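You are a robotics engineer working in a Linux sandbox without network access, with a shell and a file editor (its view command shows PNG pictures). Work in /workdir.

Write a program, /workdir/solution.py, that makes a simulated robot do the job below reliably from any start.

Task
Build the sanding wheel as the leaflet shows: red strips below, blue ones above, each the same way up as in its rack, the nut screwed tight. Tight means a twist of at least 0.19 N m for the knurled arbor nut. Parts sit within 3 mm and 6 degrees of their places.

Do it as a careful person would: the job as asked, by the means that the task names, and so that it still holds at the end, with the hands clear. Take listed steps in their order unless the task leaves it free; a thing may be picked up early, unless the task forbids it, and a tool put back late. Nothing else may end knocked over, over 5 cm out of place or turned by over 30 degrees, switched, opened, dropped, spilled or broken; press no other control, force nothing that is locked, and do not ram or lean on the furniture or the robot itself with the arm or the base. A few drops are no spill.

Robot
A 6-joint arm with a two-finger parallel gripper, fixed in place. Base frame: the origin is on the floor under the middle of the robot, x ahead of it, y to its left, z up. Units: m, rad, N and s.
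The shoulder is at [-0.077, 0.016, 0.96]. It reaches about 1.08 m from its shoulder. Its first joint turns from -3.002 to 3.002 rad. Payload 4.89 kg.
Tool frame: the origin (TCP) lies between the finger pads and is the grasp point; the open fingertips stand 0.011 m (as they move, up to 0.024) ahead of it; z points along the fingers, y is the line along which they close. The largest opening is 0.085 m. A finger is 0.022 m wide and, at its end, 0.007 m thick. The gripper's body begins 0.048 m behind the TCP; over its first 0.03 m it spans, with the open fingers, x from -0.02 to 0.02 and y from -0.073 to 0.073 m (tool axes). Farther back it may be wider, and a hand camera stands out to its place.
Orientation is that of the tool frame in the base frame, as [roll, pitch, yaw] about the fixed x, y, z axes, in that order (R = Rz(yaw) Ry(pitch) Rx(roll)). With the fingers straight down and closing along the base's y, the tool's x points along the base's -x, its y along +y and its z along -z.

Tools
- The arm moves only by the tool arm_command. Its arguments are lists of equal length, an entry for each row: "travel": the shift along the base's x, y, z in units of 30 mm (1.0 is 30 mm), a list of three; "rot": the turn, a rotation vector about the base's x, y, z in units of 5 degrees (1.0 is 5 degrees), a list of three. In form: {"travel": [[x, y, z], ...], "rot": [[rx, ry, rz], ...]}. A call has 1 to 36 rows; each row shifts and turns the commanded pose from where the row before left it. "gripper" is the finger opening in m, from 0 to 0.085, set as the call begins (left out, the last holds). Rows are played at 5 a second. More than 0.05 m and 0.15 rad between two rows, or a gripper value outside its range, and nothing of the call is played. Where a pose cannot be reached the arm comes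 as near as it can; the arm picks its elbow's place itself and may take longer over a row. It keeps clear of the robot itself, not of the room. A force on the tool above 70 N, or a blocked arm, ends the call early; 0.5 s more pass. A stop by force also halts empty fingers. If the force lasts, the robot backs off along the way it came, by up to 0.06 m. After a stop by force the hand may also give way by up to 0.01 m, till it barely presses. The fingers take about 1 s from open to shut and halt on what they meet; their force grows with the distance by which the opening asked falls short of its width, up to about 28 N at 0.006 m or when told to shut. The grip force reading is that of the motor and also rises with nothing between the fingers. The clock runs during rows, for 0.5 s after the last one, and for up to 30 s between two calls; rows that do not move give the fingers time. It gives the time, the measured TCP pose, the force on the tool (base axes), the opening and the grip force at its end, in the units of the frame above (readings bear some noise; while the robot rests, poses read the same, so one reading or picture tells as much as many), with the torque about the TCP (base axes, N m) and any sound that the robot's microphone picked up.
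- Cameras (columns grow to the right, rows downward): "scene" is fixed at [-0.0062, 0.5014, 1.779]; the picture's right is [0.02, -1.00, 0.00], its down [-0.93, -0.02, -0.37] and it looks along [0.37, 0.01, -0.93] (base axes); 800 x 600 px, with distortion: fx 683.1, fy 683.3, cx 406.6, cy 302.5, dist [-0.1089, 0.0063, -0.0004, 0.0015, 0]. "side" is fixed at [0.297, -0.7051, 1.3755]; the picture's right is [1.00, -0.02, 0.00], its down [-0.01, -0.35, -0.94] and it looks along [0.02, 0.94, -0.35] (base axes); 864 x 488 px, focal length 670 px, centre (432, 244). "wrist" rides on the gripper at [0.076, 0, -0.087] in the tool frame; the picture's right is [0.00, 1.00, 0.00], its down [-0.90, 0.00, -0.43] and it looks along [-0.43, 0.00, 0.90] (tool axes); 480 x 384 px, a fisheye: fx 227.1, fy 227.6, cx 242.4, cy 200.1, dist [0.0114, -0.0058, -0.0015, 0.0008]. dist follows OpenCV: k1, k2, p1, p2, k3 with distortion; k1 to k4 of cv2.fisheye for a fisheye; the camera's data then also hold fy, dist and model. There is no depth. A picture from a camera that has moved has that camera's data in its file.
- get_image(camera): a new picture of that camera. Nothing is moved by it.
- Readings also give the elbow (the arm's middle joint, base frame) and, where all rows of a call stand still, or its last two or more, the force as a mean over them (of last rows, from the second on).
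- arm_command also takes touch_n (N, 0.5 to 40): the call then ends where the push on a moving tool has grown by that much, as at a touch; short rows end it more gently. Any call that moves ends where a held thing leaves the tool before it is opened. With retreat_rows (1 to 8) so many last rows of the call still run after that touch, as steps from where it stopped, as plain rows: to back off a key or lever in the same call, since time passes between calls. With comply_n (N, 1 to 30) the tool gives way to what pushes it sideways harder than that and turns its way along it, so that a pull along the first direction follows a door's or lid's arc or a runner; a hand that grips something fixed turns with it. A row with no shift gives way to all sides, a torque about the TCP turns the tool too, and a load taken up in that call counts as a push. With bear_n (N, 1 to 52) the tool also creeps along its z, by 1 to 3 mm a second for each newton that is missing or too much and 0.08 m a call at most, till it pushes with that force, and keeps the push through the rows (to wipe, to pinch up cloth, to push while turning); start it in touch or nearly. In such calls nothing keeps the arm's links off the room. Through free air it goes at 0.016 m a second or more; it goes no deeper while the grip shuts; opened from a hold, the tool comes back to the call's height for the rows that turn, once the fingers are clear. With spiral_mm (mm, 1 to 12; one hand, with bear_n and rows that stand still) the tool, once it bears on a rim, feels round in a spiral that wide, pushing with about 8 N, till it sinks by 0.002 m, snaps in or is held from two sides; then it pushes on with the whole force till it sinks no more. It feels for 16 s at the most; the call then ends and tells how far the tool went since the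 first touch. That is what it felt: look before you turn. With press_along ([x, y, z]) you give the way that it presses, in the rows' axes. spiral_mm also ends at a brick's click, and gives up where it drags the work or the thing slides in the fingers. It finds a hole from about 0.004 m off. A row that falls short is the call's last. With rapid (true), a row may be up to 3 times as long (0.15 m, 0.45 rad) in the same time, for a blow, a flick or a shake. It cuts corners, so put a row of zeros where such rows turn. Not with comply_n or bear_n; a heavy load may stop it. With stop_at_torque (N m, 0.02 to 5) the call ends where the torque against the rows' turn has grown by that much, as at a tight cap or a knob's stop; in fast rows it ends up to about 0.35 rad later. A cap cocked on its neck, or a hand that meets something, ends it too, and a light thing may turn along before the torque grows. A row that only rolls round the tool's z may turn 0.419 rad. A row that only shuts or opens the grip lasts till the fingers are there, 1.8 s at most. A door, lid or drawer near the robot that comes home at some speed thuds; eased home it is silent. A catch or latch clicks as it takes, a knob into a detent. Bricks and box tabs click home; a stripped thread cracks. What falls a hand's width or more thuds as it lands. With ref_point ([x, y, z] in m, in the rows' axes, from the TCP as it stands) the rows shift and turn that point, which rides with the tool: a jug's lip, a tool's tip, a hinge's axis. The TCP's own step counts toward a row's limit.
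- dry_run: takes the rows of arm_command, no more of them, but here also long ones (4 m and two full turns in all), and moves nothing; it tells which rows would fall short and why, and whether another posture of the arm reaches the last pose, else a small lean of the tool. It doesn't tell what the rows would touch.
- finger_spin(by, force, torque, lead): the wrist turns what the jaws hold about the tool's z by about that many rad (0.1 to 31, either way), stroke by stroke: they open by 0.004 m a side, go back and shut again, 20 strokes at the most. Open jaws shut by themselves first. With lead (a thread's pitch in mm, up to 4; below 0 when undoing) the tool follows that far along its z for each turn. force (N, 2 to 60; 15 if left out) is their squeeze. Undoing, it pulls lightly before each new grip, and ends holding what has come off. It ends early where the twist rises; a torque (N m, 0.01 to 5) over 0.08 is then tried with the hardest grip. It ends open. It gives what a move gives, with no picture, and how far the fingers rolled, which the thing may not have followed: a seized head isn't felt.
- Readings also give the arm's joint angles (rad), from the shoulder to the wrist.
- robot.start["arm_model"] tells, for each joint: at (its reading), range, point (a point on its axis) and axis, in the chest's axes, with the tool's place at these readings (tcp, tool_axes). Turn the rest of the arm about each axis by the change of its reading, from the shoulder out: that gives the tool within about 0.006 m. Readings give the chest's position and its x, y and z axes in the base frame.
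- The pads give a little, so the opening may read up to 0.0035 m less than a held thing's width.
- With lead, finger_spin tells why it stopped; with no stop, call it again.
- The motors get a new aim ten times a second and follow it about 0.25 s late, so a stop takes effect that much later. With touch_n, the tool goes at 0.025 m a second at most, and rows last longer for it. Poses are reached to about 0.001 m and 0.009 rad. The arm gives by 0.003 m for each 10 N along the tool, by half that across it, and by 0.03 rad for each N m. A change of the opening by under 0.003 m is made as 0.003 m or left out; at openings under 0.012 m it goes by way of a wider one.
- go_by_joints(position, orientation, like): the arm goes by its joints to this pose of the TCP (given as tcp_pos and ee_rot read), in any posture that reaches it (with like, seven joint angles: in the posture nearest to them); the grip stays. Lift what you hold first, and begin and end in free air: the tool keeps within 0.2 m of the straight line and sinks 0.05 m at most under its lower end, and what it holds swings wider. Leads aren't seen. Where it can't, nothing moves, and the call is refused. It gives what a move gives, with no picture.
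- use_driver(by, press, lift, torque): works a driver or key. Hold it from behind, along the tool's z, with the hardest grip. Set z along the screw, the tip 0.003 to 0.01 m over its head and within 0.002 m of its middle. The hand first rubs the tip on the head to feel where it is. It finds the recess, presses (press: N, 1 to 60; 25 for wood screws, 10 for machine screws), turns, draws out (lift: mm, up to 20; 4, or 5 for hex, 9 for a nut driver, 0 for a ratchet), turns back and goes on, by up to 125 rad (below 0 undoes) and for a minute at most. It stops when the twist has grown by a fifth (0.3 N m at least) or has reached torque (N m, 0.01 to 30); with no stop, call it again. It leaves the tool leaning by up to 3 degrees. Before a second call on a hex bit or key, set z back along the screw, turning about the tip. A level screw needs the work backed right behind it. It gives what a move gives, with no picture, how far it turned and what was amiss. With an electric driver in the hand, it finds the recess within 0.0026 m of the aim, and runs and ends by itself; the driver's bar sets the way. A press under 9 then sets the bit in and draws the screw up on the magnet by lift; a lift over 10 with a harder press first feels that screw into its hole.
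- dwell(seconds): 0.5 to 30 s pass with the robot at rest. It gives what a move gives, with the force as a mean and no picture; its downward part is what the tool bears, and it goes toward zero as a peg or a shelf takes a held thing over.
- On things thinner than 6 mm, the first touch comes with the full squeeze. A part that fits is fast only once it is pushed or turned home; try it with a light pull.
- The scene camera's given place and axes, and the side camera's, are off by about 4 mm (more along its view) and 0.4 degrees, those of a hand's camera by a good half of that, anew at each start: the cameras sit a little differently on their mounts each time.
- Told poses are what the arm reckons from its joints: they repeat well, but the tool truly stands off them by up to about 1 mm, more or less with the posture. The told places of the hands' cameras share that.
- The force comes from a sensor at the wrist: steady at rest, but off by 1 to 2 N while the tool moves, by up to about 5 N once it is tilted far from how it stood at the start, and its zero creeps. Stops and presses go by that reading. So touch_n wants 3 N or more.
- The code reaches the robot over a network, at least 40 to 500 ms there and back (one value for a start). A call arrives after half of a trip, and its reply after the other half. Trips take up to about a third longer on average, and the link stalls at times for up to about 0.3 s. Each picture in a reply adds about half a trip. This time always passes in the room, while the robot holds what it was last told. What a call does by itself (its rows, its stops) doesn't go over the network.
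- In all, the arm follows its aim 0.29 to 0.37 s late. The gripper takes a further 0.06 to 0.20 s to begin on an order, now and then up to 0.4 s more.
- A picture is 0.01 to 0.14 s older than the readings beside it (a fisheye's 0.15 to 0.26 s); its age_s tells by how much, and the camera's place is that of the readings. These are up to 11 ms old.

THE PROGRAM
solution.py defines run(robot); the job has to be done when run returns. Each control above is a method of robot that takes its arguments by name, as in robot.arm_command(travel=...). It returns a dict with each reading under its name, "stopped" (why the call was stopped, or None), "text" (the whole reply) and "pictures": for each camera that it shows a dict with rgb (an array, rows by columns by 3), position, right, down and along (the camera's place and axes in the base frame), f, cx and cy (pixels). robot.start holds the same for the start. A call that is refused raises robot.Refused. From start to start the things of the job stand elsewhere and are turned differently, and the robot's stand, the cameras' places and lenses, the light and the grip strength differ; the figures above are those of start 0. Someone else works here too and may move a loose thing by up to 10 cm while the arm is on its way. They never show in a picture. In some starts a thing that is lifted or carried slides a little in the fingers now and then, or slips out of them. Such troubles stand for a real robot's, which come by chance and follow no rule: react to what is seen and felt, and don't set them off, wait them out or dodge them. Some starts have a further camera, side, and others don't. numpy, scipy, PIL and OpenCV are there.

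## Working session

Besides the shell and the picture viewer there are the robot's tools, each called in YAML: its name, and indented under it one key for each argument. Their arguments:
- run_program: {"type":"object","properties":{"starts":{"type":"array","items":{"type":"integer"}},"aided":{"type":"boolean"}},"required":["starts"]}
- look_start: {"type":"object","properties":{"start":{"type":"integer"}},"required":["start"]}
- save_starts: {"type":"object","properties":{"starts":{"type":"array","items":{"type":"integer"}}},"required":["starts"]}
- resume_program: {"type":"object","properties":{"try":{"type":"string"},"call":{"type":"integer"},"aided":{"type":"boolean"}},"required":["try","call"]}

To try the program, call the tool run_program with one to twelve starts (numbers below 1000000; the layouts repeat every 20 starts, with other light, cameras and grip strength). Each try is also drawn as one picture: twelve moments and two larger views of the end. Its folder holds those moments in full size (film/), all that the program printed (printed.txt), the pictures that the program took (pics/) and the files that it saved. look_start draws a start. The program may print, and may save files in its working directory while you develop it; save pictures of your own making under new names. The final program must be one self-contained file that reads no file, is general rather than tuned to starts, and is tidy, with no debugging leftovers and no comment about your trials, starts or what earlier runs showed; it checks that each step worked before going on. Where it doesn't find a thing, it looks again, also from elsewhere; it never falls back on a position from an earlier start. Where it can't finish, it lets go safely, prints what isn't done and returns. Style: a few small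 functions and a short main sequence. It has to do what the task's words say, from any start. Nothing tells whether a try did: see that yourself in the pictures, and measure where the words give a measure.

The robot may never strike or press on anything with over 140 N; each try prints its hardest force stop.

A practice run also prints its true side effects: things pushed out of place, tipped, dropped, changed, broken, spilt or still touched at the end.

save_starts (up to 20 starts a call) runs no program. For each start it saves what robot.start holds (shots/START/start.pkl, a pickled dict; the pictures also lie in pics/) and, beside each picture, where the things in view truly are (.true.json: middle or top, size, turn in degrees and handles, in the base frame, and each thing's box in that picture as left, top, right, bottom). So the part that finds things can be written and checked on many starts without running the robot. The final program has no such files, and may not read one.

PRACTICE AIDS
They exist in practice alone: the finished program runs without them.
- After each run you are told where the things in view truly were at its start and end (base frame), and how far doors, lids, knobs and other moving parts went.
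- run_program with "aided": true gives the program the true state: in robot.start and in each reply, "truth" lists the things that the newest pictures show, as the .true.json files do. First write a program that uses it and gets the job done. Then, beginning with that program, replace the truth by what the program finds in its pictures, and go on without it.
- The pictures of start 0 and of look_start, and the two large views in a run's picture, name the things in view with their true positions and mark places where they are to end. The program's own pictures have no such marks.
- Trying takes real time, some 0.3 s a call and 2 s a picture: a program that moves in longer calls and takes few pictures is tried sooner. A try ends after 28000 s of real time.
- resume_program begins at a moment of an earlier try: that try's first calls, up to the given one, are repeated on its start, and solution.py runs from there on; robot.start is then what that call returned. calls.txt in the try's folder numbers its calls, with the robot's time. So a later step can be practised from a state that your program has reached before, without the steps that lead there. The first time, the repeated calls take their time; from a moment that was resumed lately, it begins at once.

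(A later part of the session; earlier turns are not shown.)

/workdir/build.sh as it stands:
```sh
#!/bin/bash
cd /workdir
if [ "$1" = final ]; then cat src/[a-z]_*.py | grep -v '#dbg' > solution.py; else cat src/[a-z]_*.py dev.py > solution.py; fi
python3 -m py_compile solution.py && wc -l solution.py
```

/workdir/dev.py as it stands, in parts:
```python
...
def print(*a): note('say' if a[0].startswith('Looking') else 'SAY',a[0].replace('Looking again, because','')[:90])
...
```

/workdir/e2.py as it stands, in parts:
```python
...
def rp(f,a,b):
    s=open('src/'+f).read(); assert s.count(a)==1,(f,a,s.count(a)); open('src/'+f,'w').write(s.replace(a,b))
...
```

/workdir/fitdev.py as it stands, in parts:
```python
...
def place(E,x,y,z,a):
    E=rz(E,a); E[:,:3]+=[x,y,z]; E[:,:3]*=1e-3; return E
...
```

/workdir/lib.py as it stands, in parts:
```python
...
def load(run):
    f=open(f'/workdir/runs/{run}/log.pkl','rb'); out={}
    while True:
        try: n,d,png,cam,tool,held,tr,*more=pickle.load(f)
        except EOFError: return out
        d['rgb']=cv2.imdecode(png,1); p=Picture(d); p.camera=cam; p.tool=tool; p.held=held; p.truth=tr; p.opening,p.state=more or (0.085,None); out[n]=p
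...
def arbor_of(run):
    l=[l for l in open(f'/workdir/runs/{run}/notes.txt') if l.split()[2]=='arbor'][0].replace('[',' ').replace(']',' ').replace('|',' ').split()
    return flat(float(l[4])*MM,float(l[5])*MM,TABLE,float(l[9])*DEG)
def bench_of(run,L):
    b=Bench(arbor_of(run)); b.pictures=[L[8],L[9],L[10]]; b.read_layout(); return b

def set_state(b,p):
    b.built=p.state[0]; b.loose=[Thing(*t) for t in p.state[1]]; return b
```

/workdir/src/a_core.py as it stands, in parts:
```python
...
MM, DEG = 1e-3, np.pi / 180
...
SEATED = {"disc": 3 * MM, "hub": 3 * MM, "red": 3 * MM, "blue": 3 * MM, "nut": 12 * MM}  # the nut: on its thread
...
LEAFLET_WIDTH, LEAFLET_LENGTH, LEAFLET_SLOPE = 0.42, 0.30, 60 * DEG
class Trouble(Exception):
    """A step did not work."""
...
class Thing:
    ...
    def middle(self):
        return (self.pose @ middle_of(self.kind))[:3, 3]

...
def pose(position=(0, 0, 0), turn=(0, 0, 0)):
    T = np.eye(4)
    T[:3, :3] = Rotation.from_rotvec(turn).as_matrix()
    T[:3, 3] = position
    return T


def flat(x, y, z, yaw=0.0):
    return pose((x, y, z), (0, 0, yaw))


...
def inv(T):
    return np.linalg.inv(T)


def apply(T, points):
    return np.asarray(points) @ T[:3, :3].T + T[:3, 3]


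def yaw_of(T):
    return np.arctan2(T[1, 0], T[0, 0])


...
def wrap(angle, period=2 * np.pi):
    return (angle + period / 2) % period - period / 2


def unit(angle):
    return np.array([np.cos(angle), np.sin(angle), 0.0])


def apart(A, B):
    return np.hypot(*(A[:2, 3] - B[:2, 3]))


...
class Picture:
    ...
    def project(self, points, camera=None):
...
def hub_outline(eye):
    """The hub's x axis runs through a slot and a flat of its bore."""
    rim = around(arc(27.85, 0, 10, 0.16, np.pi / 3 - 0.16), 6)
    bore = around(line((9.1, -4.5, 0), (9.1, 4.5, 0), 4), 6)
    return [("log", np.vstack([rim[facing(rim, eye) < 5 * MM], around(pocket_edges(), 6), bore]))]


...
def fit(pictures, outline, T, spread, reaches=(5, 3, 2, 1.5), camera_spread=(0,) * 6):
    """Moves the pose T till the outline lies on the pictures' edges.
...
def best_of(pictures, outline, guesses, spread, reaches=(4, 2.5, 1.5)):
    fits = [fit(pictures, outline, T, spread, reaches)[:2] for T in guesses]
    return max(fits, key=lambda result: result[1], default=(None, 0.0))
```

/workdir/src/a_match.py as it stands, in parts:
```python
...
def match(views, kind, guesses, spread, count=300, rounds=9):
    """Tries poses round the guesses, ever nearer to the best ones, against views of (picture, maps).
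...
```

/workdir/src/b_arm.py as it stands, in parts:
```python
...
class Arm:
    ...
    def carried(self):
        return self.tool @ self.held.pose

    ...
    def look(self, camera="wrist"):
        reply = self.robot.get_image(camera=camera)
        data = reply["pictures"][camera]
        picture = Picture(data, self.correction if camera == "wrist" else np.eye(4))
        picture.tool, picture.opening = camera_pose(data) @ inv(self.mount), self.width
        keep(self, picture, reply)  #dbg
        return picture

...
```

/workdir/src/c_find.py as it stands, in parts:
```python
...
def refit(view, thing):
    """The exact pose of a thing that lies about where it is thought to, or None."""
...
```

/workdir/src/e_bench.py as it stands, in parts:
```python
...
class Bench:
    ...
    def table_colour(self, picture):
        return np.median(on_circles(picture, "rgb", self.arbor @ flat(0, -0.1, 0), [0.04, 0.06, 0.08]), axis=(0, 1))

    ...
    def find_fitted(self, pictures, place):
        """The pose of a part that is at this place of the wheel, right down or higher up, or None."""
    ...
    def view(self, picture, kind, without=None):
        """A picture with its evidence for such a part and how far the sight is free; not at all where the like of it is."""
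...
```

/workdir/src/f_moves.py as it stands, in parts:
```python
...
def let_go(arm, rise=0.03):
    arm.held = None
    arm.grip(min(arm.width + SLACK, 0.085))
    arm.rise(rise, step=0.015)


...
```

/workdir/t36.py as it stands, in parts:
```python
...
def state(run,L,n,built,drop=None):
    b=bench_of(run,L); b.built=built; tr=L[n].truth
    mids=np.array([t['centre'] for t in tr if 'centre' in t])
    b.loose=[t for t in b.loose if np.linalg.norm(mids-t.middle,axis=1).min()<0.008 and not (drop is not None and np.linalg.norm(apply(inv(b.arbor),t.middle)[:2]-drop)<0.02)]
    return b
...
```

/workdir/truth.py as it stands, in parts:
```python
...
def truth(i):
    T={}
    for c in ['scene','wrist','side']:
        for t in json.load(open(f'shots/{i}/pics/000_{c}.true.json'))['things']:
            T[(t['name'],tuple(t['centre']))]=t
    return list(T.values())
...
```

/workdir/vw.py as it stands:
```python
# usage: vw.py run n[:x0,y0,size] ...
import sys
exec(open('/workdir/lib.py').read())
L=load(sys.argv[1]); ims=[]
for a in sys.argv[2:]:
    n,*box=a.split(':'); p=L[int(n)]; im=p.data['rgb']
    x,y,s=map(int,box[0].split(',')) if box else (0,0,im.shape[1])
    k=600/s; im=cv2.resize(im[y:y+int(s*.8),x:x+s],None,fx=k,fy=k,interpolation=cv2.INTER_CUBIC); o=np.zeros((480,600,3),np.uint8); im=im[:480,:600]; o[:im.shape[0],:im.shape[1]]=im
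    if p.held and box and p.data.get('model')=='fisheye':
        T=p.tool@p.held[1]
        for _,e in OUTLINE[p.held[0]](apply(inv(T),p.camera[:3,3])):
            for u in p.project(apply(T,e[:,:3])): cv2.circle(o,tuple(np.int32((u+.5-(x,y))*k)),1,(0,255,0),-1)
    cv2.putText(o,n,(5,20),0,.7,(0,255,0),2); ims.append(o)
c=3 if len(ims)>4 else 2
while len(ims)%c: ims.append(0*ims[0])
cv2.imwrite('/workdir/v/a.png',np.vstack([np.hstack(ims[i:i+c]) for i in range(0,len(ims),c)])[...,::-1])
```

save_starts:
  starts: [100,101,102,103,104,105,106,107,108,109,110,111,112,113,114,115,116,117,118,119]

```text
shots/100: start.pkl, pics/000_scene.true.json, pics/000_wrist.true.json, pics/000_side.true.json
shots/101: start.pkl, pics/000_scene.true.json, pics/000_wrist.true.json, pics/000_side.true.json
shots/102: start.pkl, pics/000_scene.true.json, pics/000_wrist.true.json, pics/000_side.true.json
shots/103: start.pkl, pics/000_scene.true.json, pics/000_wrist.true.json, pics/000_side.true.json
shots/104: start.pkl, pics/000_scene.true.json, pics/000_wrist.true.json, pics/000_side.true.json
shots/105: start.pkl, pics/000_scene.true.json, pics/000_wrist.true.json, pics/000_side.true.json
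shots/106: start.pkl, pics/000_scene.true.json, pics/000_wrist.true.json, pics/000_side.true.json
shots/107: start.pkl, pics/000_scene.true.json, pics/000_wrist.true.json, pics/000_side.true.json
shots/108: start.pkl, pics/000_scene.true.json, pics/000_wrist.true.json, pics/000_side.true.json
shots/109: start.pkl, pics/000_scene.true.json, pics/000_wrist.true.json, pics/000_side.true.json
shots/110: start.pkl, pics/000_scene.true.json, pics/000_wrist.true.json, pics/000_side.true.json
shots/111: start.pkl, pics/000_scene.true.json, pics/000_wrist.true.json, pics/000_side.true.json
shots/112: start.pkl, pics/000_scene.true.json, pics/000_wrist.true.json, pics/000_side.true.json
shots/113: start.pkl, pics/000_scene.true.json, pics/000_wrist.true.json, pics/000_side.true.json
shots/114: start.pkl, pics/000_scene.true.json, pics/000_wrist.true.json, pics/000_side.true.json
shots/115: start.pkl, pics/000_scene.true.json, pics/000_wrist.true.json, pics/000_side.true.json
shots/116: start.pkl, pics/000_scene.true.json, pics/000_wrist.true.json, pics/000_side.true.json
shots/117: start.pkl, pics/000_scene.true.json, pics/000_wrist.true.json, pics/000_side.true.json
shots/118: start.pkl, pics/000_scene.true.json, pics/000_wrist.true.json, pics/000_side.true.json
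shots/119: start.pkl, pics/000_scene.true.json, pics/000_wrist.true.json, pics/000_side.true.json
```

```bash
cd /workdir; python3 vw.py 030_start40 45 44 29 26; ls shots | tr '\n' ' '; grep -c . runs/030_start40/notes.txt; grep -E "ring|refit" runs/030_start40/notes.txt | cut -c1-100 | head -50
```

```text
0 1 10 100 101 102 103 104 105 106 107 108 109 11 110 111 112 113 114 115 116 117 118 119 12 13 14 15 16 17 18 19 2 3 4 5 6 7 8 9 161
   43 p10 ring nut 1.835 [115.0 -72.8 18.5 | 0.0 0.0 -0.0]
   43 p10 ring disc 1.602 [-14.8 -91.2 8.0 | 0.0 0.0 -0.0]
   43 p10 ring disc 1.598 [-111.0 -68.7 8.0 | 0.0 0.0 -0.0]
   43 p10 ring hub 1.555 [-327.0 -145.0 36.0 | 0.0 0.0 -0.0]
   43 p10 ring hub 1.360 [197.2 -173.1 36.0 | 0.0 0.0 -0.0]
   63 p14 ring nut 1.835 [115.0 -72.8 18.5 | 0.0 0.0 -0.0]
   63 p14 ring hub 1.768 [-326.9 -144.5 36.0 | 0.0 0.0 -0.0]
   63 p14 ring disc 1.763 [-110.0 -69.1 8.0 | 0.0 0.0 -0.0]
   63 p14 ring disc 1.602 [-14.8 -91.2 8.0 | 0.0 0.0 -0.0]
   63 p14 ring disc 1.522 [-218.8 -58.1 8.0 | 0.0 0.0 -0.0]
   63 p14 ring hub 1.360 [197.2 -173.1 36.0 | 0.0 0.0 -0.0]
   72 p15 refit disc 0.789 [-1.5 0.5 0.0 | 0.0 0.0 -0.0]
  116 p21 ring nut 1.826 [114.8 -73.3 18.5 | 0.0 0.0 -0.0]
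  116 p21 ring disc 1.718 [-111.2 -68.8 8.0 | 0.0 0.0 -0.0]
  116 p21 ring hub 1.568 [-327.2 -144.9 36.0 | 0.0 0.0 -0.0]
  116 p21 ring hub 1.362 [197.0 -173.5 36.0 | 0.0 0.0 -0.0]
  133 p25 ring nut 1.826 [114.8 -73.3 18.5 | 0.0 0.0 -0.0]
  133 p25 ring disc 1.780 [-110.0 -69.2 8.0 | 0.0 0.0 -0.0]
  133 p25 ring hub 1.762 [-326.8 -144.5 36.0 | 0.0 0.0 -0.0]
  133 p25 ring hub 1.362 [197.0 -173.5 36.0 | 0.0 0.0 -0.0]
  133 p25 ring disc 1.124 [-218.7 -57.9 8.0 | 0.0 0.0 -0.0]
  159 p30 refit disc 0.767 [-1.2 -0.0 0.0 | 0.0 0.0 -0.0]
  216 p36 ring nut 1.853 [114.6 -73.3 18.5 | 0.0 0.0 -0.0]
  216 p36 ring hub 1.512 [-326.8 -144.2 36.0 | 0.0 0.0 -0.0]
  216 p36 ring hub 1.346 [196.9 -173.4 36.0 | 0.0 0.0 -0.0]
  233 p40 ring nut 1.853 [114.6 -73.3 18.5 | 0.0 0.0 -0.0]
  233 p40 ring hub 1.739 [-326.8 -144.7 36.0 | 0.0 0.0 -0.0]
  233 p40 ring disc 1.432 [-218.5 -58.3 8.0 | 0.0 0.0 -0.0]
  233 p40 ring hub 1.346 [196.9 -173.4 36.0 | 0.0 0.0 -0.0]
  260 p45 refit disc 0.333 [-0.5 -0.3 0.0 | 0.0 0.0 -0.0]
  277 p48 ring nut 1.825 [114.7 -73.0 18.5 | 0.0 0.0 -0.0]
  277 p48 ring hub 1.612 [-327.0 -144.6 36.0 | 0.0 0.0 -0.0]
  277 p48 ring hub 1.327 [197.1 -173.4 36.0 | 0.0 0.0 -0.0]
  294 p52 ring nut 1.825 [114.7 -73.0 18.5 | 0.0 0.0 -0.0]
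  294 p52 ring hub 1.742 [-326.9 -144.8 36.0 | 0.0 0.0 -0.0]
  294 p52 ring hub 1.327 [197.1 -173.4 36.0 | 0.0 0.0 -0.0]
  330 p59 ring nut 1.803 [114.9 -72.9 18.5 | 0.0 0.0 -0.0]
  330 p59 ring hub 1.557 [-327.5 -144.6 36.0 | 0.0 0.0 -0.0]
  330 p59 ring hub 1.351 [197.0 -173.1 36.0 | 0.0 0.0 -0.0]
  347 p63 ring nut 1.803 [114.9 -72.9 18.5 | 0.0 0.0 -0.0]
  347 p63 ring hub 1.718 [-326.8 -144.8 36.0 | 0.0 0.0 -0.0]
  347 p63 ring hub 1.351 [197.0 -173.1 36.0 | 0.0 0.0 -0.0]
  383 p70 ring nut 1.831 [114.7 -73.3 18.5 | 0.0 0.0 -0.0]
  383 p70 ring hub 1.541 [-327.2 -144.8 36.0 | 0.0 0.0 -0.0]
  383 p70 ring hub 1.330 [196.9 -173.4 36.0 | 0.0 0.0 -0.0]
  399 p74 ring disc 1.850 [-219.0 -58.3 8.0 | 0.0 0.0 -0.0]
  399 p74 ring nut 1.831 [114.7 -73.3 18.5 | 0.0 0.0 -0.0]
  399 p74 ring hub 1.768 [-326.8 -144.5 36.0 | 0.0 0.0 -0.0]
  399 p74 ring hub 1.330 [196.9 -173.4 36.0 | 0.0 0.0 -0.0]
  426 p79 refit disc 0.633 [0.1 -0.6 0.0 | 0.0 0.0 -0.0]
```

View /workdir/v/a.png

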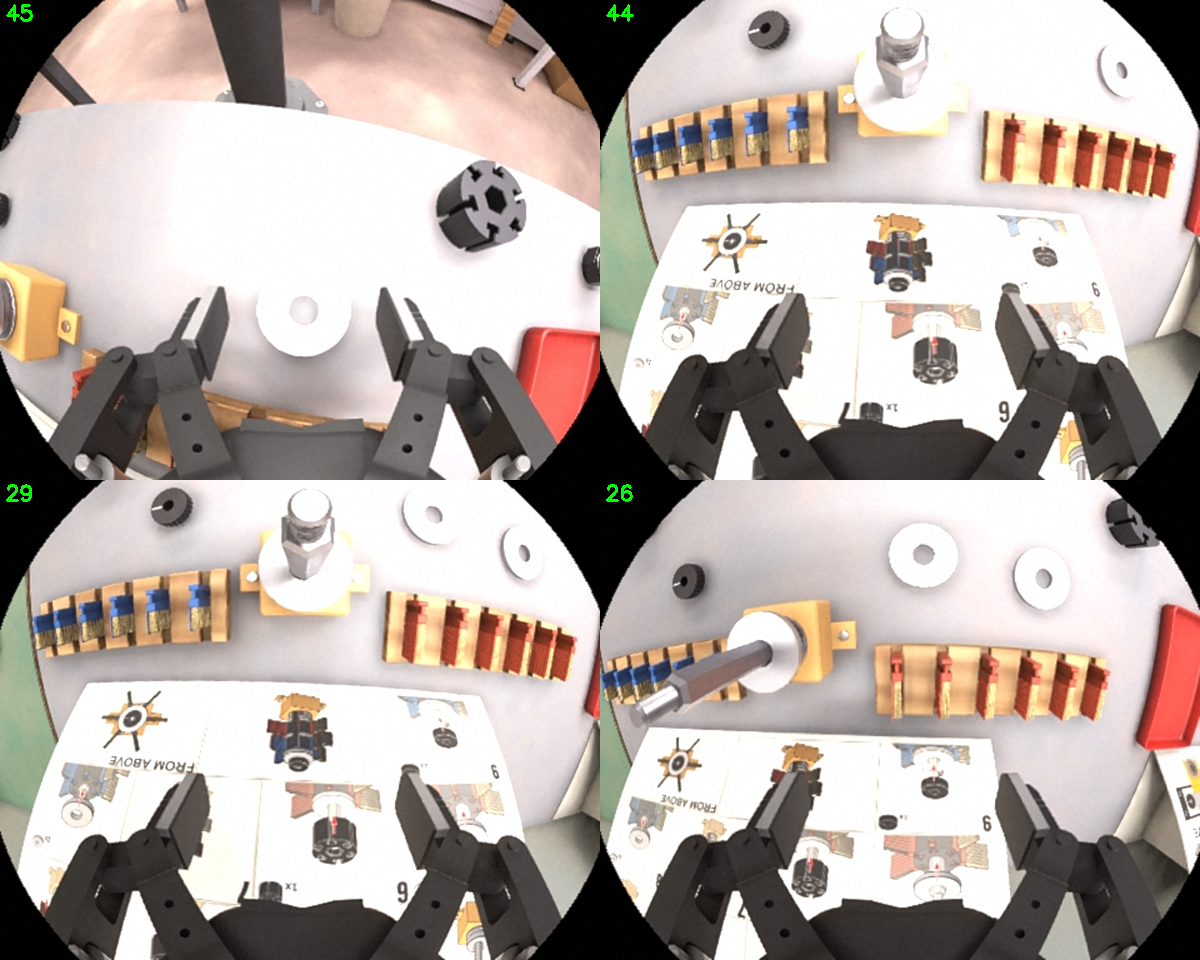

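```bash
cd /workdir; python3 - <<'E'
import cv2,numpy as np
ims=[]
for s in range(100,120):
    a=cv2.resize(cv2.imread(f'shots/{s}/pics/000_wrist.png'),(200,160),interpolation=cv2.INTER_AREA)
    b=cv2.resize(cv2.imread(f'shots/{s}/pics/000_scene.png'),(213,160),interpolation=cv2.INTER_AREA)
    o=np.hstack([a,b]); cv2.putText(o,str(s),(3,15),0,.5,(0,255,0),2); ims.append(o)
cv2.imwrite('v/a.png',np.vstack([np.hstack(ims[i:i+4]) for i in range(0,20,4)]))
E
```

```text
(no output)
```

View /workdir/v/a.png

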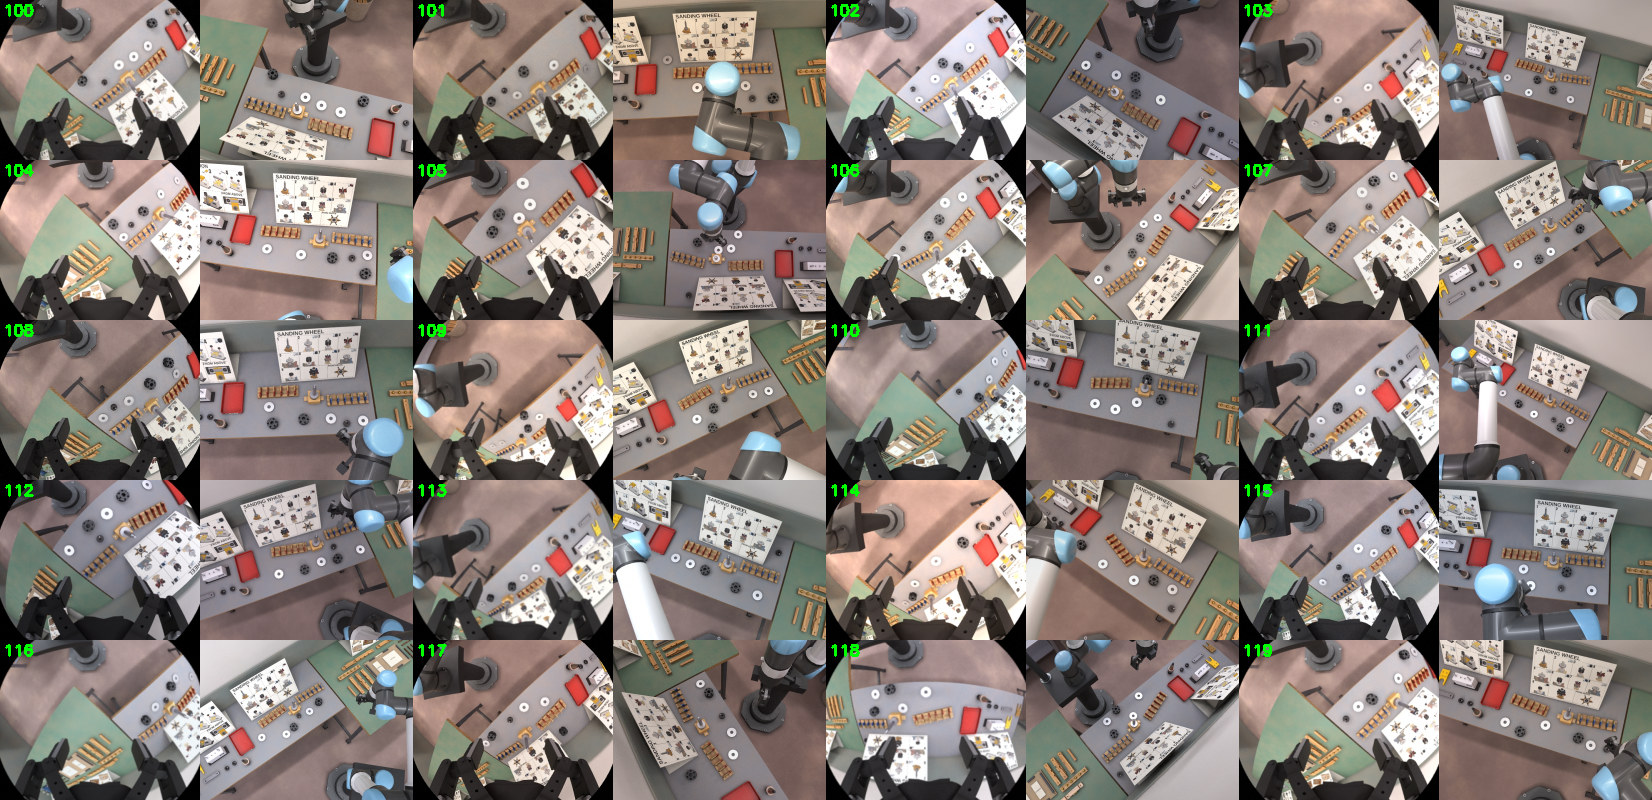

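```bash
cd /workdir; grep -E "STEP|hub |say|spiral|in slot" runs/030_start70/notes.txt | grep -v " ring " | sed 's/ | 0.0 0.0 / |/; s/^ *//' | cut -c1-90 | head -70; cat > t53.py <<'E'
exec(open('/workdir/lib.py').read())
import sys
for run in sys.argv[1:]:
    L=load(run); A=arbor_of(run); last=None
    for n,p in L.items():
        if not p.truth: continue
        out=[]
        for t in p.truth:
            if 'hub' in t['name']:
                c=t.get('middle') or t.get('top')
                if np.hypot(c[0]-A[0,3],c[1]-A[1,3])<0.01: out.append((round(c[2],3),round(np.degrees(wrap(np.radians(t['turn_deg'] if 'turn_deg' in t else t['turn'])-yaw_of(A),np.pi/3)),1)))
        if out and out!=last: print(n,p.state and p.state[0],'held' if p.held else '',[(float(a),float(b)) for a,b in out])
        if out: last=out
E
python3 - <<'E'
exec(open('/workdir/lib.py').read())
L=load('030_start70'); print(L[40].truth[:2])
E
```

```text
40 p10 STEP 0 disc
49 p10 take hub [3.2 66.6 36.0 |0.0] [-0.2 73.3 41.5 | 180.0 -12.0 -63.0] 0.004
49 p11 refit hub 0.652 [0.2 -0.1 0.0 |-1.8]
64 p11 put hub [60.0 -130.0 36.0 |-118.8]
66 p11 lower hub [0.1 -0.0 0.7 | -0.2 -0.1 0.3]
107 p15 STEP 1 hub
112 p15 take hub [102.6 -30.6 36.0 |0.0] [105.0 -26.3 42.4 | 180.0 -35.0 -119.0] 0.012
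112 p16 refit hub 0.740 [0.4 0.2 0.0 |8.4]
118 p17 held hub 0.716 [-0.6 0.4 0.1 | -0.0 0.0 -0.3]
123 p18 held hub 0.804 [-0.0 -0.0 0.0 | -0.0 0.0 -0.2]
131 p18 lower hub [-0.1 0.2 -0.1 | 0.2 -0.1 -0.1]
134 p19 on arbor hub 0.848 0.221 [0.1 0.4 -0.3 |-0.4]
134 p19 STEP 2 red
154 p22 hub 0.745 [-0.4 0.2 0.0 |-0.1]
162 p23 hub 0.632 [-0.4 0.5 0.0 |0.0]
167 p24 in slot 0.838 [0.3 0.8 -0.2 |-1.3]
167 p24 STEP 3 red
208 p28 hub 0.686 [-0.5 0.2 0.0 |0.0]
215 p29 hub 0.598 [-0.0 0.3 0.0 |-0.3]
220 p30 in slot 0.869 [1.4 1.0 -1.7 |-0.7]
220 p30 STEP 4 red
240 p33 hub 0.735 [0.1 0.9 0.0 |-0.4]
249 p33 spiral [1.8 0.8 -0.4 | 0.1 0.2 0.8]
250 p34 hub 0.632 [0.5 0.2 0.0 |0.7]
255 p35 in slot 0.852 [0.7 0.6 -1.3 |-0.8]
255 p35 STEP 5 red
275 p38 hub 0.760 [0.3 -0.0 0.0 |0.7]
282 p39 hub 0.593 [0.1 0.4 0.0 |-0.1]
287 p40 in slot 0.845 [1.0 0.1 0.3 |-0.9]
287 p40 STEP 6 red
306 p43 hub 0.730 [0.1 0.5 0.0 |0.1]
314 p44 hub 0.471 [0.3 0.2 0.0 |0.1]
318 p45 in slot 0.832 [0.5 -0.9 -2.1 |-1.9]
318 p45 STEP 7 red
338 p48 hub 0.789 [0.2 -0.2 0.0 |-3.6]
346 p49 hub 0.471 [0.3 0.2 0.0 |-1.4]
351 p50 in slot 0.828 [-0.2 -1.3 2.0 |-5.8]
351 p50 STEP 8 disc
378 p54 STEP 9 hub
384 p54 take hub [60.0 -130.0 36.0 |-118.8] [64.8 -128.9 42.4 | -180.0 -35.0 -167.0] 0.011
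384 p55 refit hub 0.799 [0.5 -1.9 0.0 |1.3]
390 p56 held hub 0.691 [-0.8 -0.2 0.6 | -0.0 0.0 -0.8]
398 p57 held hub 0.799 [0.1 -0.1 0.5 | -0.0 0.0 -0.9]
403 p57 lower hub [-0.4 0.4 0.1 | 0.1 -0.1 0.1]
407 p58 on arbor hub 0.917 0.394 [-0.1 0.7 -0.4 |-0.5]
407 p58 STEP 10 blue
425 p61 hub 0.784 [0.2 0.2 0.0 |0.4]
437 p61 spiral [-1.0 1.9 -0.9 | -0.1 -0.3 -2.3]
439 p62 hub 0.603 [0.9 -0.0 0.0 |-0.2]
444 p63 in slot 0.794 [-1.2 -0.2 -0.5 |-0.6]
444 p63 STEP 11 blue
464 p66 hub 0.789 [0.7 -0.1 0.0 |-0.1]
488 p66 spiral [0.7 0.0 -0.9 | -0.1 1.1 2.3]
489 p67 hub 0.711 [-0.0 0.3 0.0 |-1.7]
494 p68 in slot 0.763 [-0.1 0.2 -1.5 |-2.3]
494 p68 STEP 12 blue
515 p71 hub 0.824 [-0.3 -0.4 0.0 |-1.3]
523 p72 hub 0.662 [0.1 -0.4 0.0 |-0.9]
528 p73 in slot 0.800 [0.1 0.5 0.5 |-3.0]
528 p73 STEP 13 blue
547 p76 hub 0.887 [0.1 -0.1 0.0 |-1.0]
554 p77 hub 0.740 [-0.3 0.4 0.0 |-1.9]
556 p78 hub 0.789 [-0.3 0.6 0.0 |-1.8]
560 p79 in slot 0.779 [-0.7 -0.1 0.9 |-1.5]
560 p79 STEP 14 blue
579 p82 hub 0.917 [-1.0 0.7 0.0 |-2.2]
588 p82 spiral [-0.0 -0.3 0.1 | 0.2 0.5 0.3]
590 p83 hub 0.706 [-0.3 0.3 0.0 |-0.0]
595 p84 in slot 0.791 [0.4 0.0 1.3 |-1.5]
595 p84 STEP 15 blue
[{'name': 'flange disc', 'centre': [0.356, 0.537, 0.744], 'size': [0.056, 0.056, 0.008], 'yaw': 100.0, 'tilt': 0, 'foot_top_z': [0.74, 0.748]}, {'name': 'flange disc', 'centre': [0.276, 0.628, 0.744], 'size': [0.056, 0.056, 0.008], 'yaw': -40.0, 'tilt': 0, 'foot_top_z': [0.74, 0.748]}]
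```

```bash
cd /workdir; cat > t53.py <<'E'
exec(open('/workdir/lib.py').read())
import sys,os
# hub angle (true, from the arbor's) whenever it changes by more than 1.5 degrees
for run in sys.argv[1:]:
    try: L=load(run); A=arbor_of(run)
    except Exception: continue
    last={}; s=''
    for n,p in L.items():
        for t in p.truth or []:
            c=t.get('centre')
            if 'hub' in t['name'] and c and np.hypot(c[0]-A[0,3],c[1]-A[1,3])<0.01 and c[2]<0.885 and not (p.held and p.held[0]=='hub'):
                k='L' if c[2]<0.85 else 'U'; a=np.degrees(wrap(np.radians(t['yaw'])-yaw_of(A),np.pi/3))
                if k not in last or abs(a-last[k])>1.5:
                    s+=' %s%+.0f(p%d b%d%s)'%(k,a,n,p.state[0] if p.state else -1,'h' if p.held else ''); last[k]=a
    print(run,s)
E
python3 t53.py $(ls runs | grep -E '^0(28|29|30)')
```

```text
028_start25  L-1(p39 b1) L+3(p180 b2h) L+1(p182 b2h) L+4(p212 b2h) L+2(p213 b2h)
028_start26  L-0(p46 b2h) L-3(p79 b6h) L-1(p115 b7h) U-0(p129 b9) U-3(p143 b12h) U-1(p144 b12h)
028_start28  L-0(p29 b1) U-0(p89 b9) U-2(p103 b12h) U-0(p109 b13h) U+2(p114 b14h) U-2(p120 b15h)
028_start31  L+0(p33 b1) L-2(p58 b6h) L+2(p65 b7h) U+0(p87 b9) U+3(p91 b10h) U+1(p93 b10h) U-4(p108 b13h) U-1(p109 b13h)
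028_start32  L-0(p29 b1) L+2(p62 b5h) L+4(p80 b6h) L+2(p81 b6h) U-0(p102 b9) U+5(p106 b10h) U+1(p107 b10h) U+3(p118 b12h) U+1(p119 b12h)
028_start34  L-0(p22 b1) L+2(p55 b5h) U-0(p78 b9) U-3(p97 b13h) U-1(p98 b13h)
028_start37  L-0(p28 b1) L+5(p73 b7h) L+2(p74 b7h) U-0(p83 b9) U+5(p92 b11h) U+1(p93 b11h)
028_start38  L-0(p26 b1) L-3(p58 b4h) L-0(p60 b4h) L-2(p70 b6h) L-0(p76 b7h) U-0(p85 b9)
029_start36  L-1(p45 b1) L+1(p136 b6h) L+3(p142 b7h) U-0(p151 b9) U+2(p155 b10h) U+5(p161 b11h) U+3(p162 b11h) U-0(p163 b11h) U+3(p168 b12h) U-0(p169 b12h)
029_start38  L+2(p38 b1)
029_start41  L+0(p37 b1) L+3(p87 b6h) L+0(p89 b6h) U+0(p103 b9) U-3(p132 b15h) U+0(p148 b16)
029_start43  L+0(p32 b1) L-3(p54 b3h) L+0(p55 b3h) L-4(p70 b5h) L-2(p71 b5h) L-4(p77 b6h) L+0(p79 b6h) L-2(p84 b7h) U+0(p94 b9) U-4(p98 b10h) U-1(p99 b10h)
029_start45  L-0(p42 b2h) L-5(p47 b3h) L-1(p48 b3h) L+2(p63 b6h) U-0(p78 b9) U+2(p87 b11h) U-0(p99 b13h) U-3(p104 b14h) U-0(p106 b14h)
029_start47  L-1(p19 b1) L+1(p69 b3h) U+1(p111 b9) U-1(p144 b11h) U+1(p159 b14h)
029_start50  L+0(p77 b1) L-4(p111 b4h) L-2(p112 b4h) U-1(p138 b9) U-3(p147 b11h) U+0(p148 b11h) U+2(p153 b12h) U+0(p156 b12)
029_start53  L-0(p33 b1)
030_start40 
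030_start42  L+0(p18 b1) L+2(p22 b2h) L+0(p29 b3h) U+0(p59 b9)
030_start44  L-0(p18 b1) L-4(p22 b2h) L-1(p23 b2h) L+1(p39 b5h) U+0(p58 b9) U+2(p62 b10h) U+0(p71 b11) U-2(p85 b14h)
030_start49  L-0(p19 b1) L-4(p29 b3h) L-0(p30 b3h) L-2(p46 b6h) U-0(p63 b9) U-2(p67 b10h) U-0(p69 b10h)
030_start55  L+0(p18 b1) L-2(p33 b4h) L+0(p49 b7h) U+0(p63 b9) U+2(p82 b10h) U+0(p84 b10h) U-3(p104 b14h)
030_start56  L+1(p19 b1) L-1(p30 b2h) L-5(p46 b5h) L-2(p47 b5h) L-0(p58 b7h) U+0(p67 b9) U-3(p76 b11h) U-1(p78 b11h)
030_start58  L-1(p26 b1) L+1(p30 b2h) L+3(p41 b4h) L+1(p43 b4h) L-1(p102 b7h) U+0(p137 b9) U+2(p176 b14h)
030_start59  L+0(p19 b1) L-3(p39 b5h) L+0(p40 b5h) L-3(p45 b6h) L+0(p55 b7) U+0(p63 b9) U-3(p67 b10h) U-1(p68 b10h) U-5(p73 b11h) U-1(p74 b11h) U-3(p79 b12h) U-1(p80 b12h) U-5(p90 b14h) U-2(p91 b14h)
030_start70  L+0(p19 b1) L-3(p44 b6h) U+1(p58 b9) L-5(p62 b10h) U-1(p67 b11h) U+1(p88 b15h)
030_start73  L-0(p27 b1) L-2(p31 b2h) L-0(p56 b4h) L-4(p71 b7h) U-0(p94 b9) U-3(p98 b10h) U-1(p99 b10h) U+2(p110 b12h) U+4(p120 b14h) U+2(p125 b15h) U-0(p127 b15h)
```

```bash
cd /workdir; cat > t54.py <<'E'
exec(open('/workdir/lib.py').read())
import sys
run=sys.argv[1]; L=load(run); b=bench_of(run,L); ims=[]
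for n in map(int,sys.argv[2:]):
    p=L[n]; hub=b.places[1] if p.state[0]<9 else b.places[9]
    tr=[np.degrees(wrap(np.radians(t['yaw'])-yaw_of(b.arbor),np.pi/3)) for t in p.truth if 'hub' in t['name'] and abs(t['centre'][2]-hub.middle[2])<0.01]
    res=[fit([p],hub_outline,hub.pose@flat(0,0,0,a*DEG),(1,1,0,0,0,4)) for a in (0,-4,4)]
    print(n,np.round(tr,1),[(round(s,2),round(np.degrees(yaw_of(inv(hub.pose)@T)),1)) for T,s,_ in res])
    T=res[0][0]; c=p.project(hub.pose[None,:3,3])[0]; s=200; x,y=int(c[0]-s/2),max(0,int(c[1]-s*.4)); k=600/s
    im=cv2.resize(p.data['rgb'][y:y+int(s*.8),x:x+s],None,fx=k,fy=k,interpolation=cv2.INTER_CUBIC).copy()
    for _,e in hub_outline(apply(inv(T),p.camera[:3,3])):
        for u in p.project(apply(T,e[:,:3])): cv2.circle(im,tuple(np.int32((u+.5-(x,y))*k)),1,(0,255,0),-1)
    cv2.putText(im,str(n),(5,20),0,.7,(0,255,0),2); ims.append(im)
c=3 if len(ims)>4 else 2
while len(ims)%c: ims.append(0*ims[0])
cv2.imwrite('v/a.png',np.vstack([np.hstack(ims[i:i+c]) for i in range(0,len(ims),c)])[...,::-1])
E
python3 t54.py 030_start70 44 45 49 50
```

```text
44 [-3.] [(0.49, np.float64(0.1)), (0.67, np.float64(-3.4)), (0.46, np.float64(0.9))]
45 [-3.] [(0.77, np.float64(-3.4)), (0.77, np.float64(-3.4)), (0.75, np.float64(-3.4))]
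49 [-4.] [(0.47, np.float64(-1.2)), (0.61, np.float64(-4.4)), (0.36, np.float64(1.1))]
50 [-4.] [(0.68, np.float64(-4.4)), (0.68, np.float64(-4.4)), (0.42, np.float64(4.6))]
```

View /workdir/v/a.png

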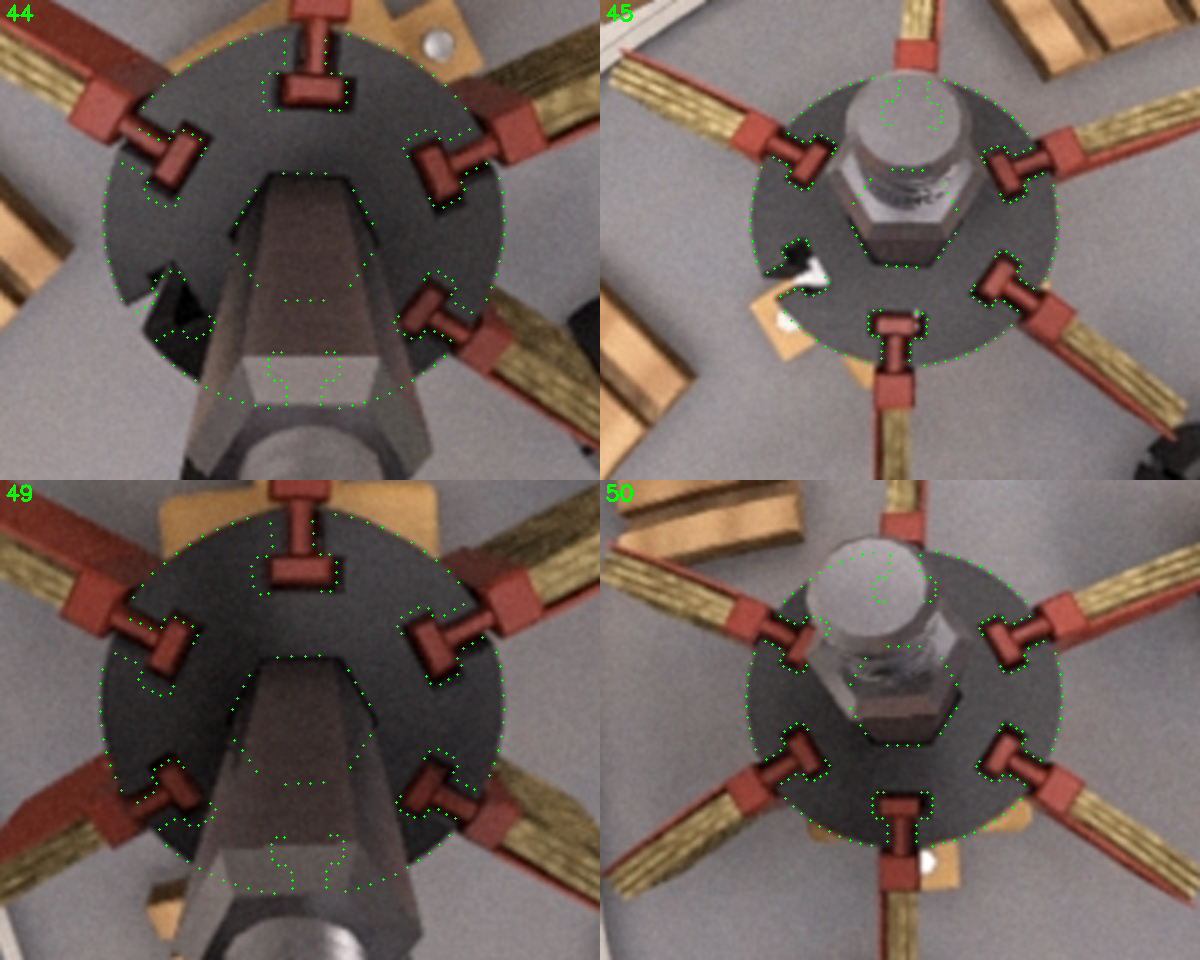

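```bash
cd /workdir; cat > t55.py <<'E'
exec(open('/workdir/lib.py').read())
import sys,os,re
note=lambda *a:None
E=[]
for run in sorted(r for r in os.listdir('runs') if r[:3] in('029','030')):
    L=load(run); b=bench_of(run,L)
    if not b.places: continue
    for l in open(f'runs/{run}/notes.txt'):
        m=re.match(r' *(\d+) p(\d+) hub ',l)
        if not m: continue
        p=L[int(m[2])]; hub=b.places[1] if p.state[0]<9 else b.places[9]
        tr=[np.degrees(wrap(np.radians(t['yaw'])-yaw_of(b.arbor),np.pi/3)) for t in p.truth if 'hub' in t['name'] and abs(t['centre'][2]-hub.middle[2])<0.01]
        if not tr: continue
        ang=lambda T:np.degrees(yaw_of(inv(hub.pose)@T))
        T0=fit([p],hub_outline,hub.pose,(1,1,0,0,0,4))[0]
        T1,s1=best_of([p],hub_outline,[hub.pose@flat(0,0,0,a*DEG) for a in (-4,0,4)],(1,1,0,0,0,4),(5,3,2,1.5))
        T2,s2=best_of([p],hub_outline,[hub.pose@flat(0,0,0,a*DEG) for a in (-4,-2,0,2,4)],(1,1,0,0,0,4))
        E.append((tr[0],ang(T0)-tr[0],ang(T1)-tr[0],ang(T2)-tr[0],s1,s2))
E=np.array(E); print(len(E))
for k in (1,2,3): print(k,np.percentile(np.abs(E[:,k]),[50,90,99,100]).round(2),(np.abs(E[:,k])>1.5).sum())
print(np.percentile(E[:,4:],[0,1,10,50],axis=0).round(2))
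E
python3 t55.py
```

```text
438
1 [0.28 0.73 2.35 3.14] 7
2 [0.28 0.72 1.23 1.69] 1
3 [0.28 0.72 1.16 1.43] 0
[[0.46 0.46]
 [0.51 0.52]
 [0.58 0.59]
 [0.72 0.72]]
```

```bash
cd /workdir; cp -r src src_030; cat e2.py; python3 - <<'E'
exec(open('/workdir/e2.py').read())
rp('f_moves.py','''    T, seen, _ = fit([picture], hub_outline, hub.pose, (1, 1, 0, 0, 0, 4))
''','''    guesses = [hub.pose @ flat(0, 0, 0, yaw * DEG) for yaw in range(-4, 5, 2)]
    T, seen = best_of([picture], hub_outline, guesses, (1, 1, 0, 0, 0, 4))
''')
rp('f_moves.py','''    if arm.carried[2, 3] > hover + target[2, 3] - 0.012:
        raise Trouble(f"the {kind} part did not go over the stud")
    let_go(arm)
    T = bench.find_fitted([arm.look()], place)
    if T is None or T[2, 3] > place.pose[2, 3] + SEATED[kind]:
''','''    felt = arm.carried[2, 3] - target[2, 3]
    if felt > hover - 0.012:
        raise Trouble(f"the {kind} part did not go over the stud")
    let_go(arm)
    T = bench.find_fitted([arm.look()], place)
    if felt > 0.0015 if T is None else T[2, 3] > place.pose[2, 3] + SEATED[kind]:
''')
rp('e_bench.py','''        self.table = self.table_colour(self.pictures[0])
''','''        colours = [self.table_colour(picture) for picture in self.pictures]
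        dimmest = min(colours, key=np.sum)
        self.table = dimmest / dimmest[1] * min(colours[0][1], GLARE)
''')
rp('a_core.py','''LEAFLET_WIDTH,''','''GLARE = 190  # where the table looks brighter than this, a lamp is mirrored in it
LEAFLET_WIDTH,''')
E
cat > t56.py <<'E'
exec(open('/workdir/lib.py').read())
import sys,os,re
N=[]
note=lambda *a:N.append(a)
rng=np.random.default_rng(0); R=[]
for run in sorted(r for r in os.listdir('runs') if r[:3] in('028','029','030')):
    L=load(run); b=bench_of(run,L)
    if not b.places: continue
    lines=open(f'runs/{run}/notes.txt').read().splitlines()
    for i,l in enumerate(lines):
        m=re.match(r' *(\d+) p(\d+) refit disc',l)
        if not m: continue
        p=L[int(m[2])]; set_state(b,p)
        th=min((t for t in b.loose if t.kind=='disc'),key=lambda t:apart(t.pose,p.tool))
        if not th.upright: continue
        b.loose.remove(th); v=b.view(p,'disc')
        refit(v,th); s0=N[-1][2]; T0=th.pose@N[-1][3]; row=[]
        for d in (12,18,25,35,50,70):
            G=pose(d*MM*unit(rng.uniform(0,7)))@th.pose; refit(v,Thing('disc',G)); row.append((N[-1][2],apart(G@N[-1][3],T0)/MM))
        R.append((run,s0,row))
print(sorted(round(r[1],2) for r in R)[:12])
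print(sorted(((round(s,2),round(e)) for r in R for s,e in r[2] if e>2),reverse=True)[:25])
E
python3 t56.py
```

```text
exec(open('/workdir/ed.py').read())
def rp(f,a,b):
    s=open('src/'+f).read(); assert s.count(a)==1,(f,a,s.count(a)); open('src/'+f,'w').write(s.replace(a,b))
def sb(f,a,b,new):
    s=open('src/'+f).read(); i=s.index(a); j=len(s) if b is None else s.index(b,i); open('src/'+f,'w').write(s[:i]+new+s[j:])
[0.31, 0.33, 0.63, 0.69, 0.71, 0.77, 0.78, 0.79, 0.87, 0.88, 0.88, 0.88]
[(0.49, 73), (0.45, 74), (0.45, 56), (0.44, 89), (0.43, 66), (0.43, 37), (0.42, 90), (0.41, 97), (0.41, 85), (0.41, 70), (0.41, 70), (0.41, 37), (0.4, 49), (0.4, 47), (0.39, 37), (0.38, 101), (0.38, 73), (0.38, 56), (0.38, 53), (0.38, 6), (0.37, 99), (0.37, 65), (0.37, 37), (0.37, 37), (0.37, 37)]
```

```bash
cd /workdir; ./build.sh
```

```text
1427 solution.py
```

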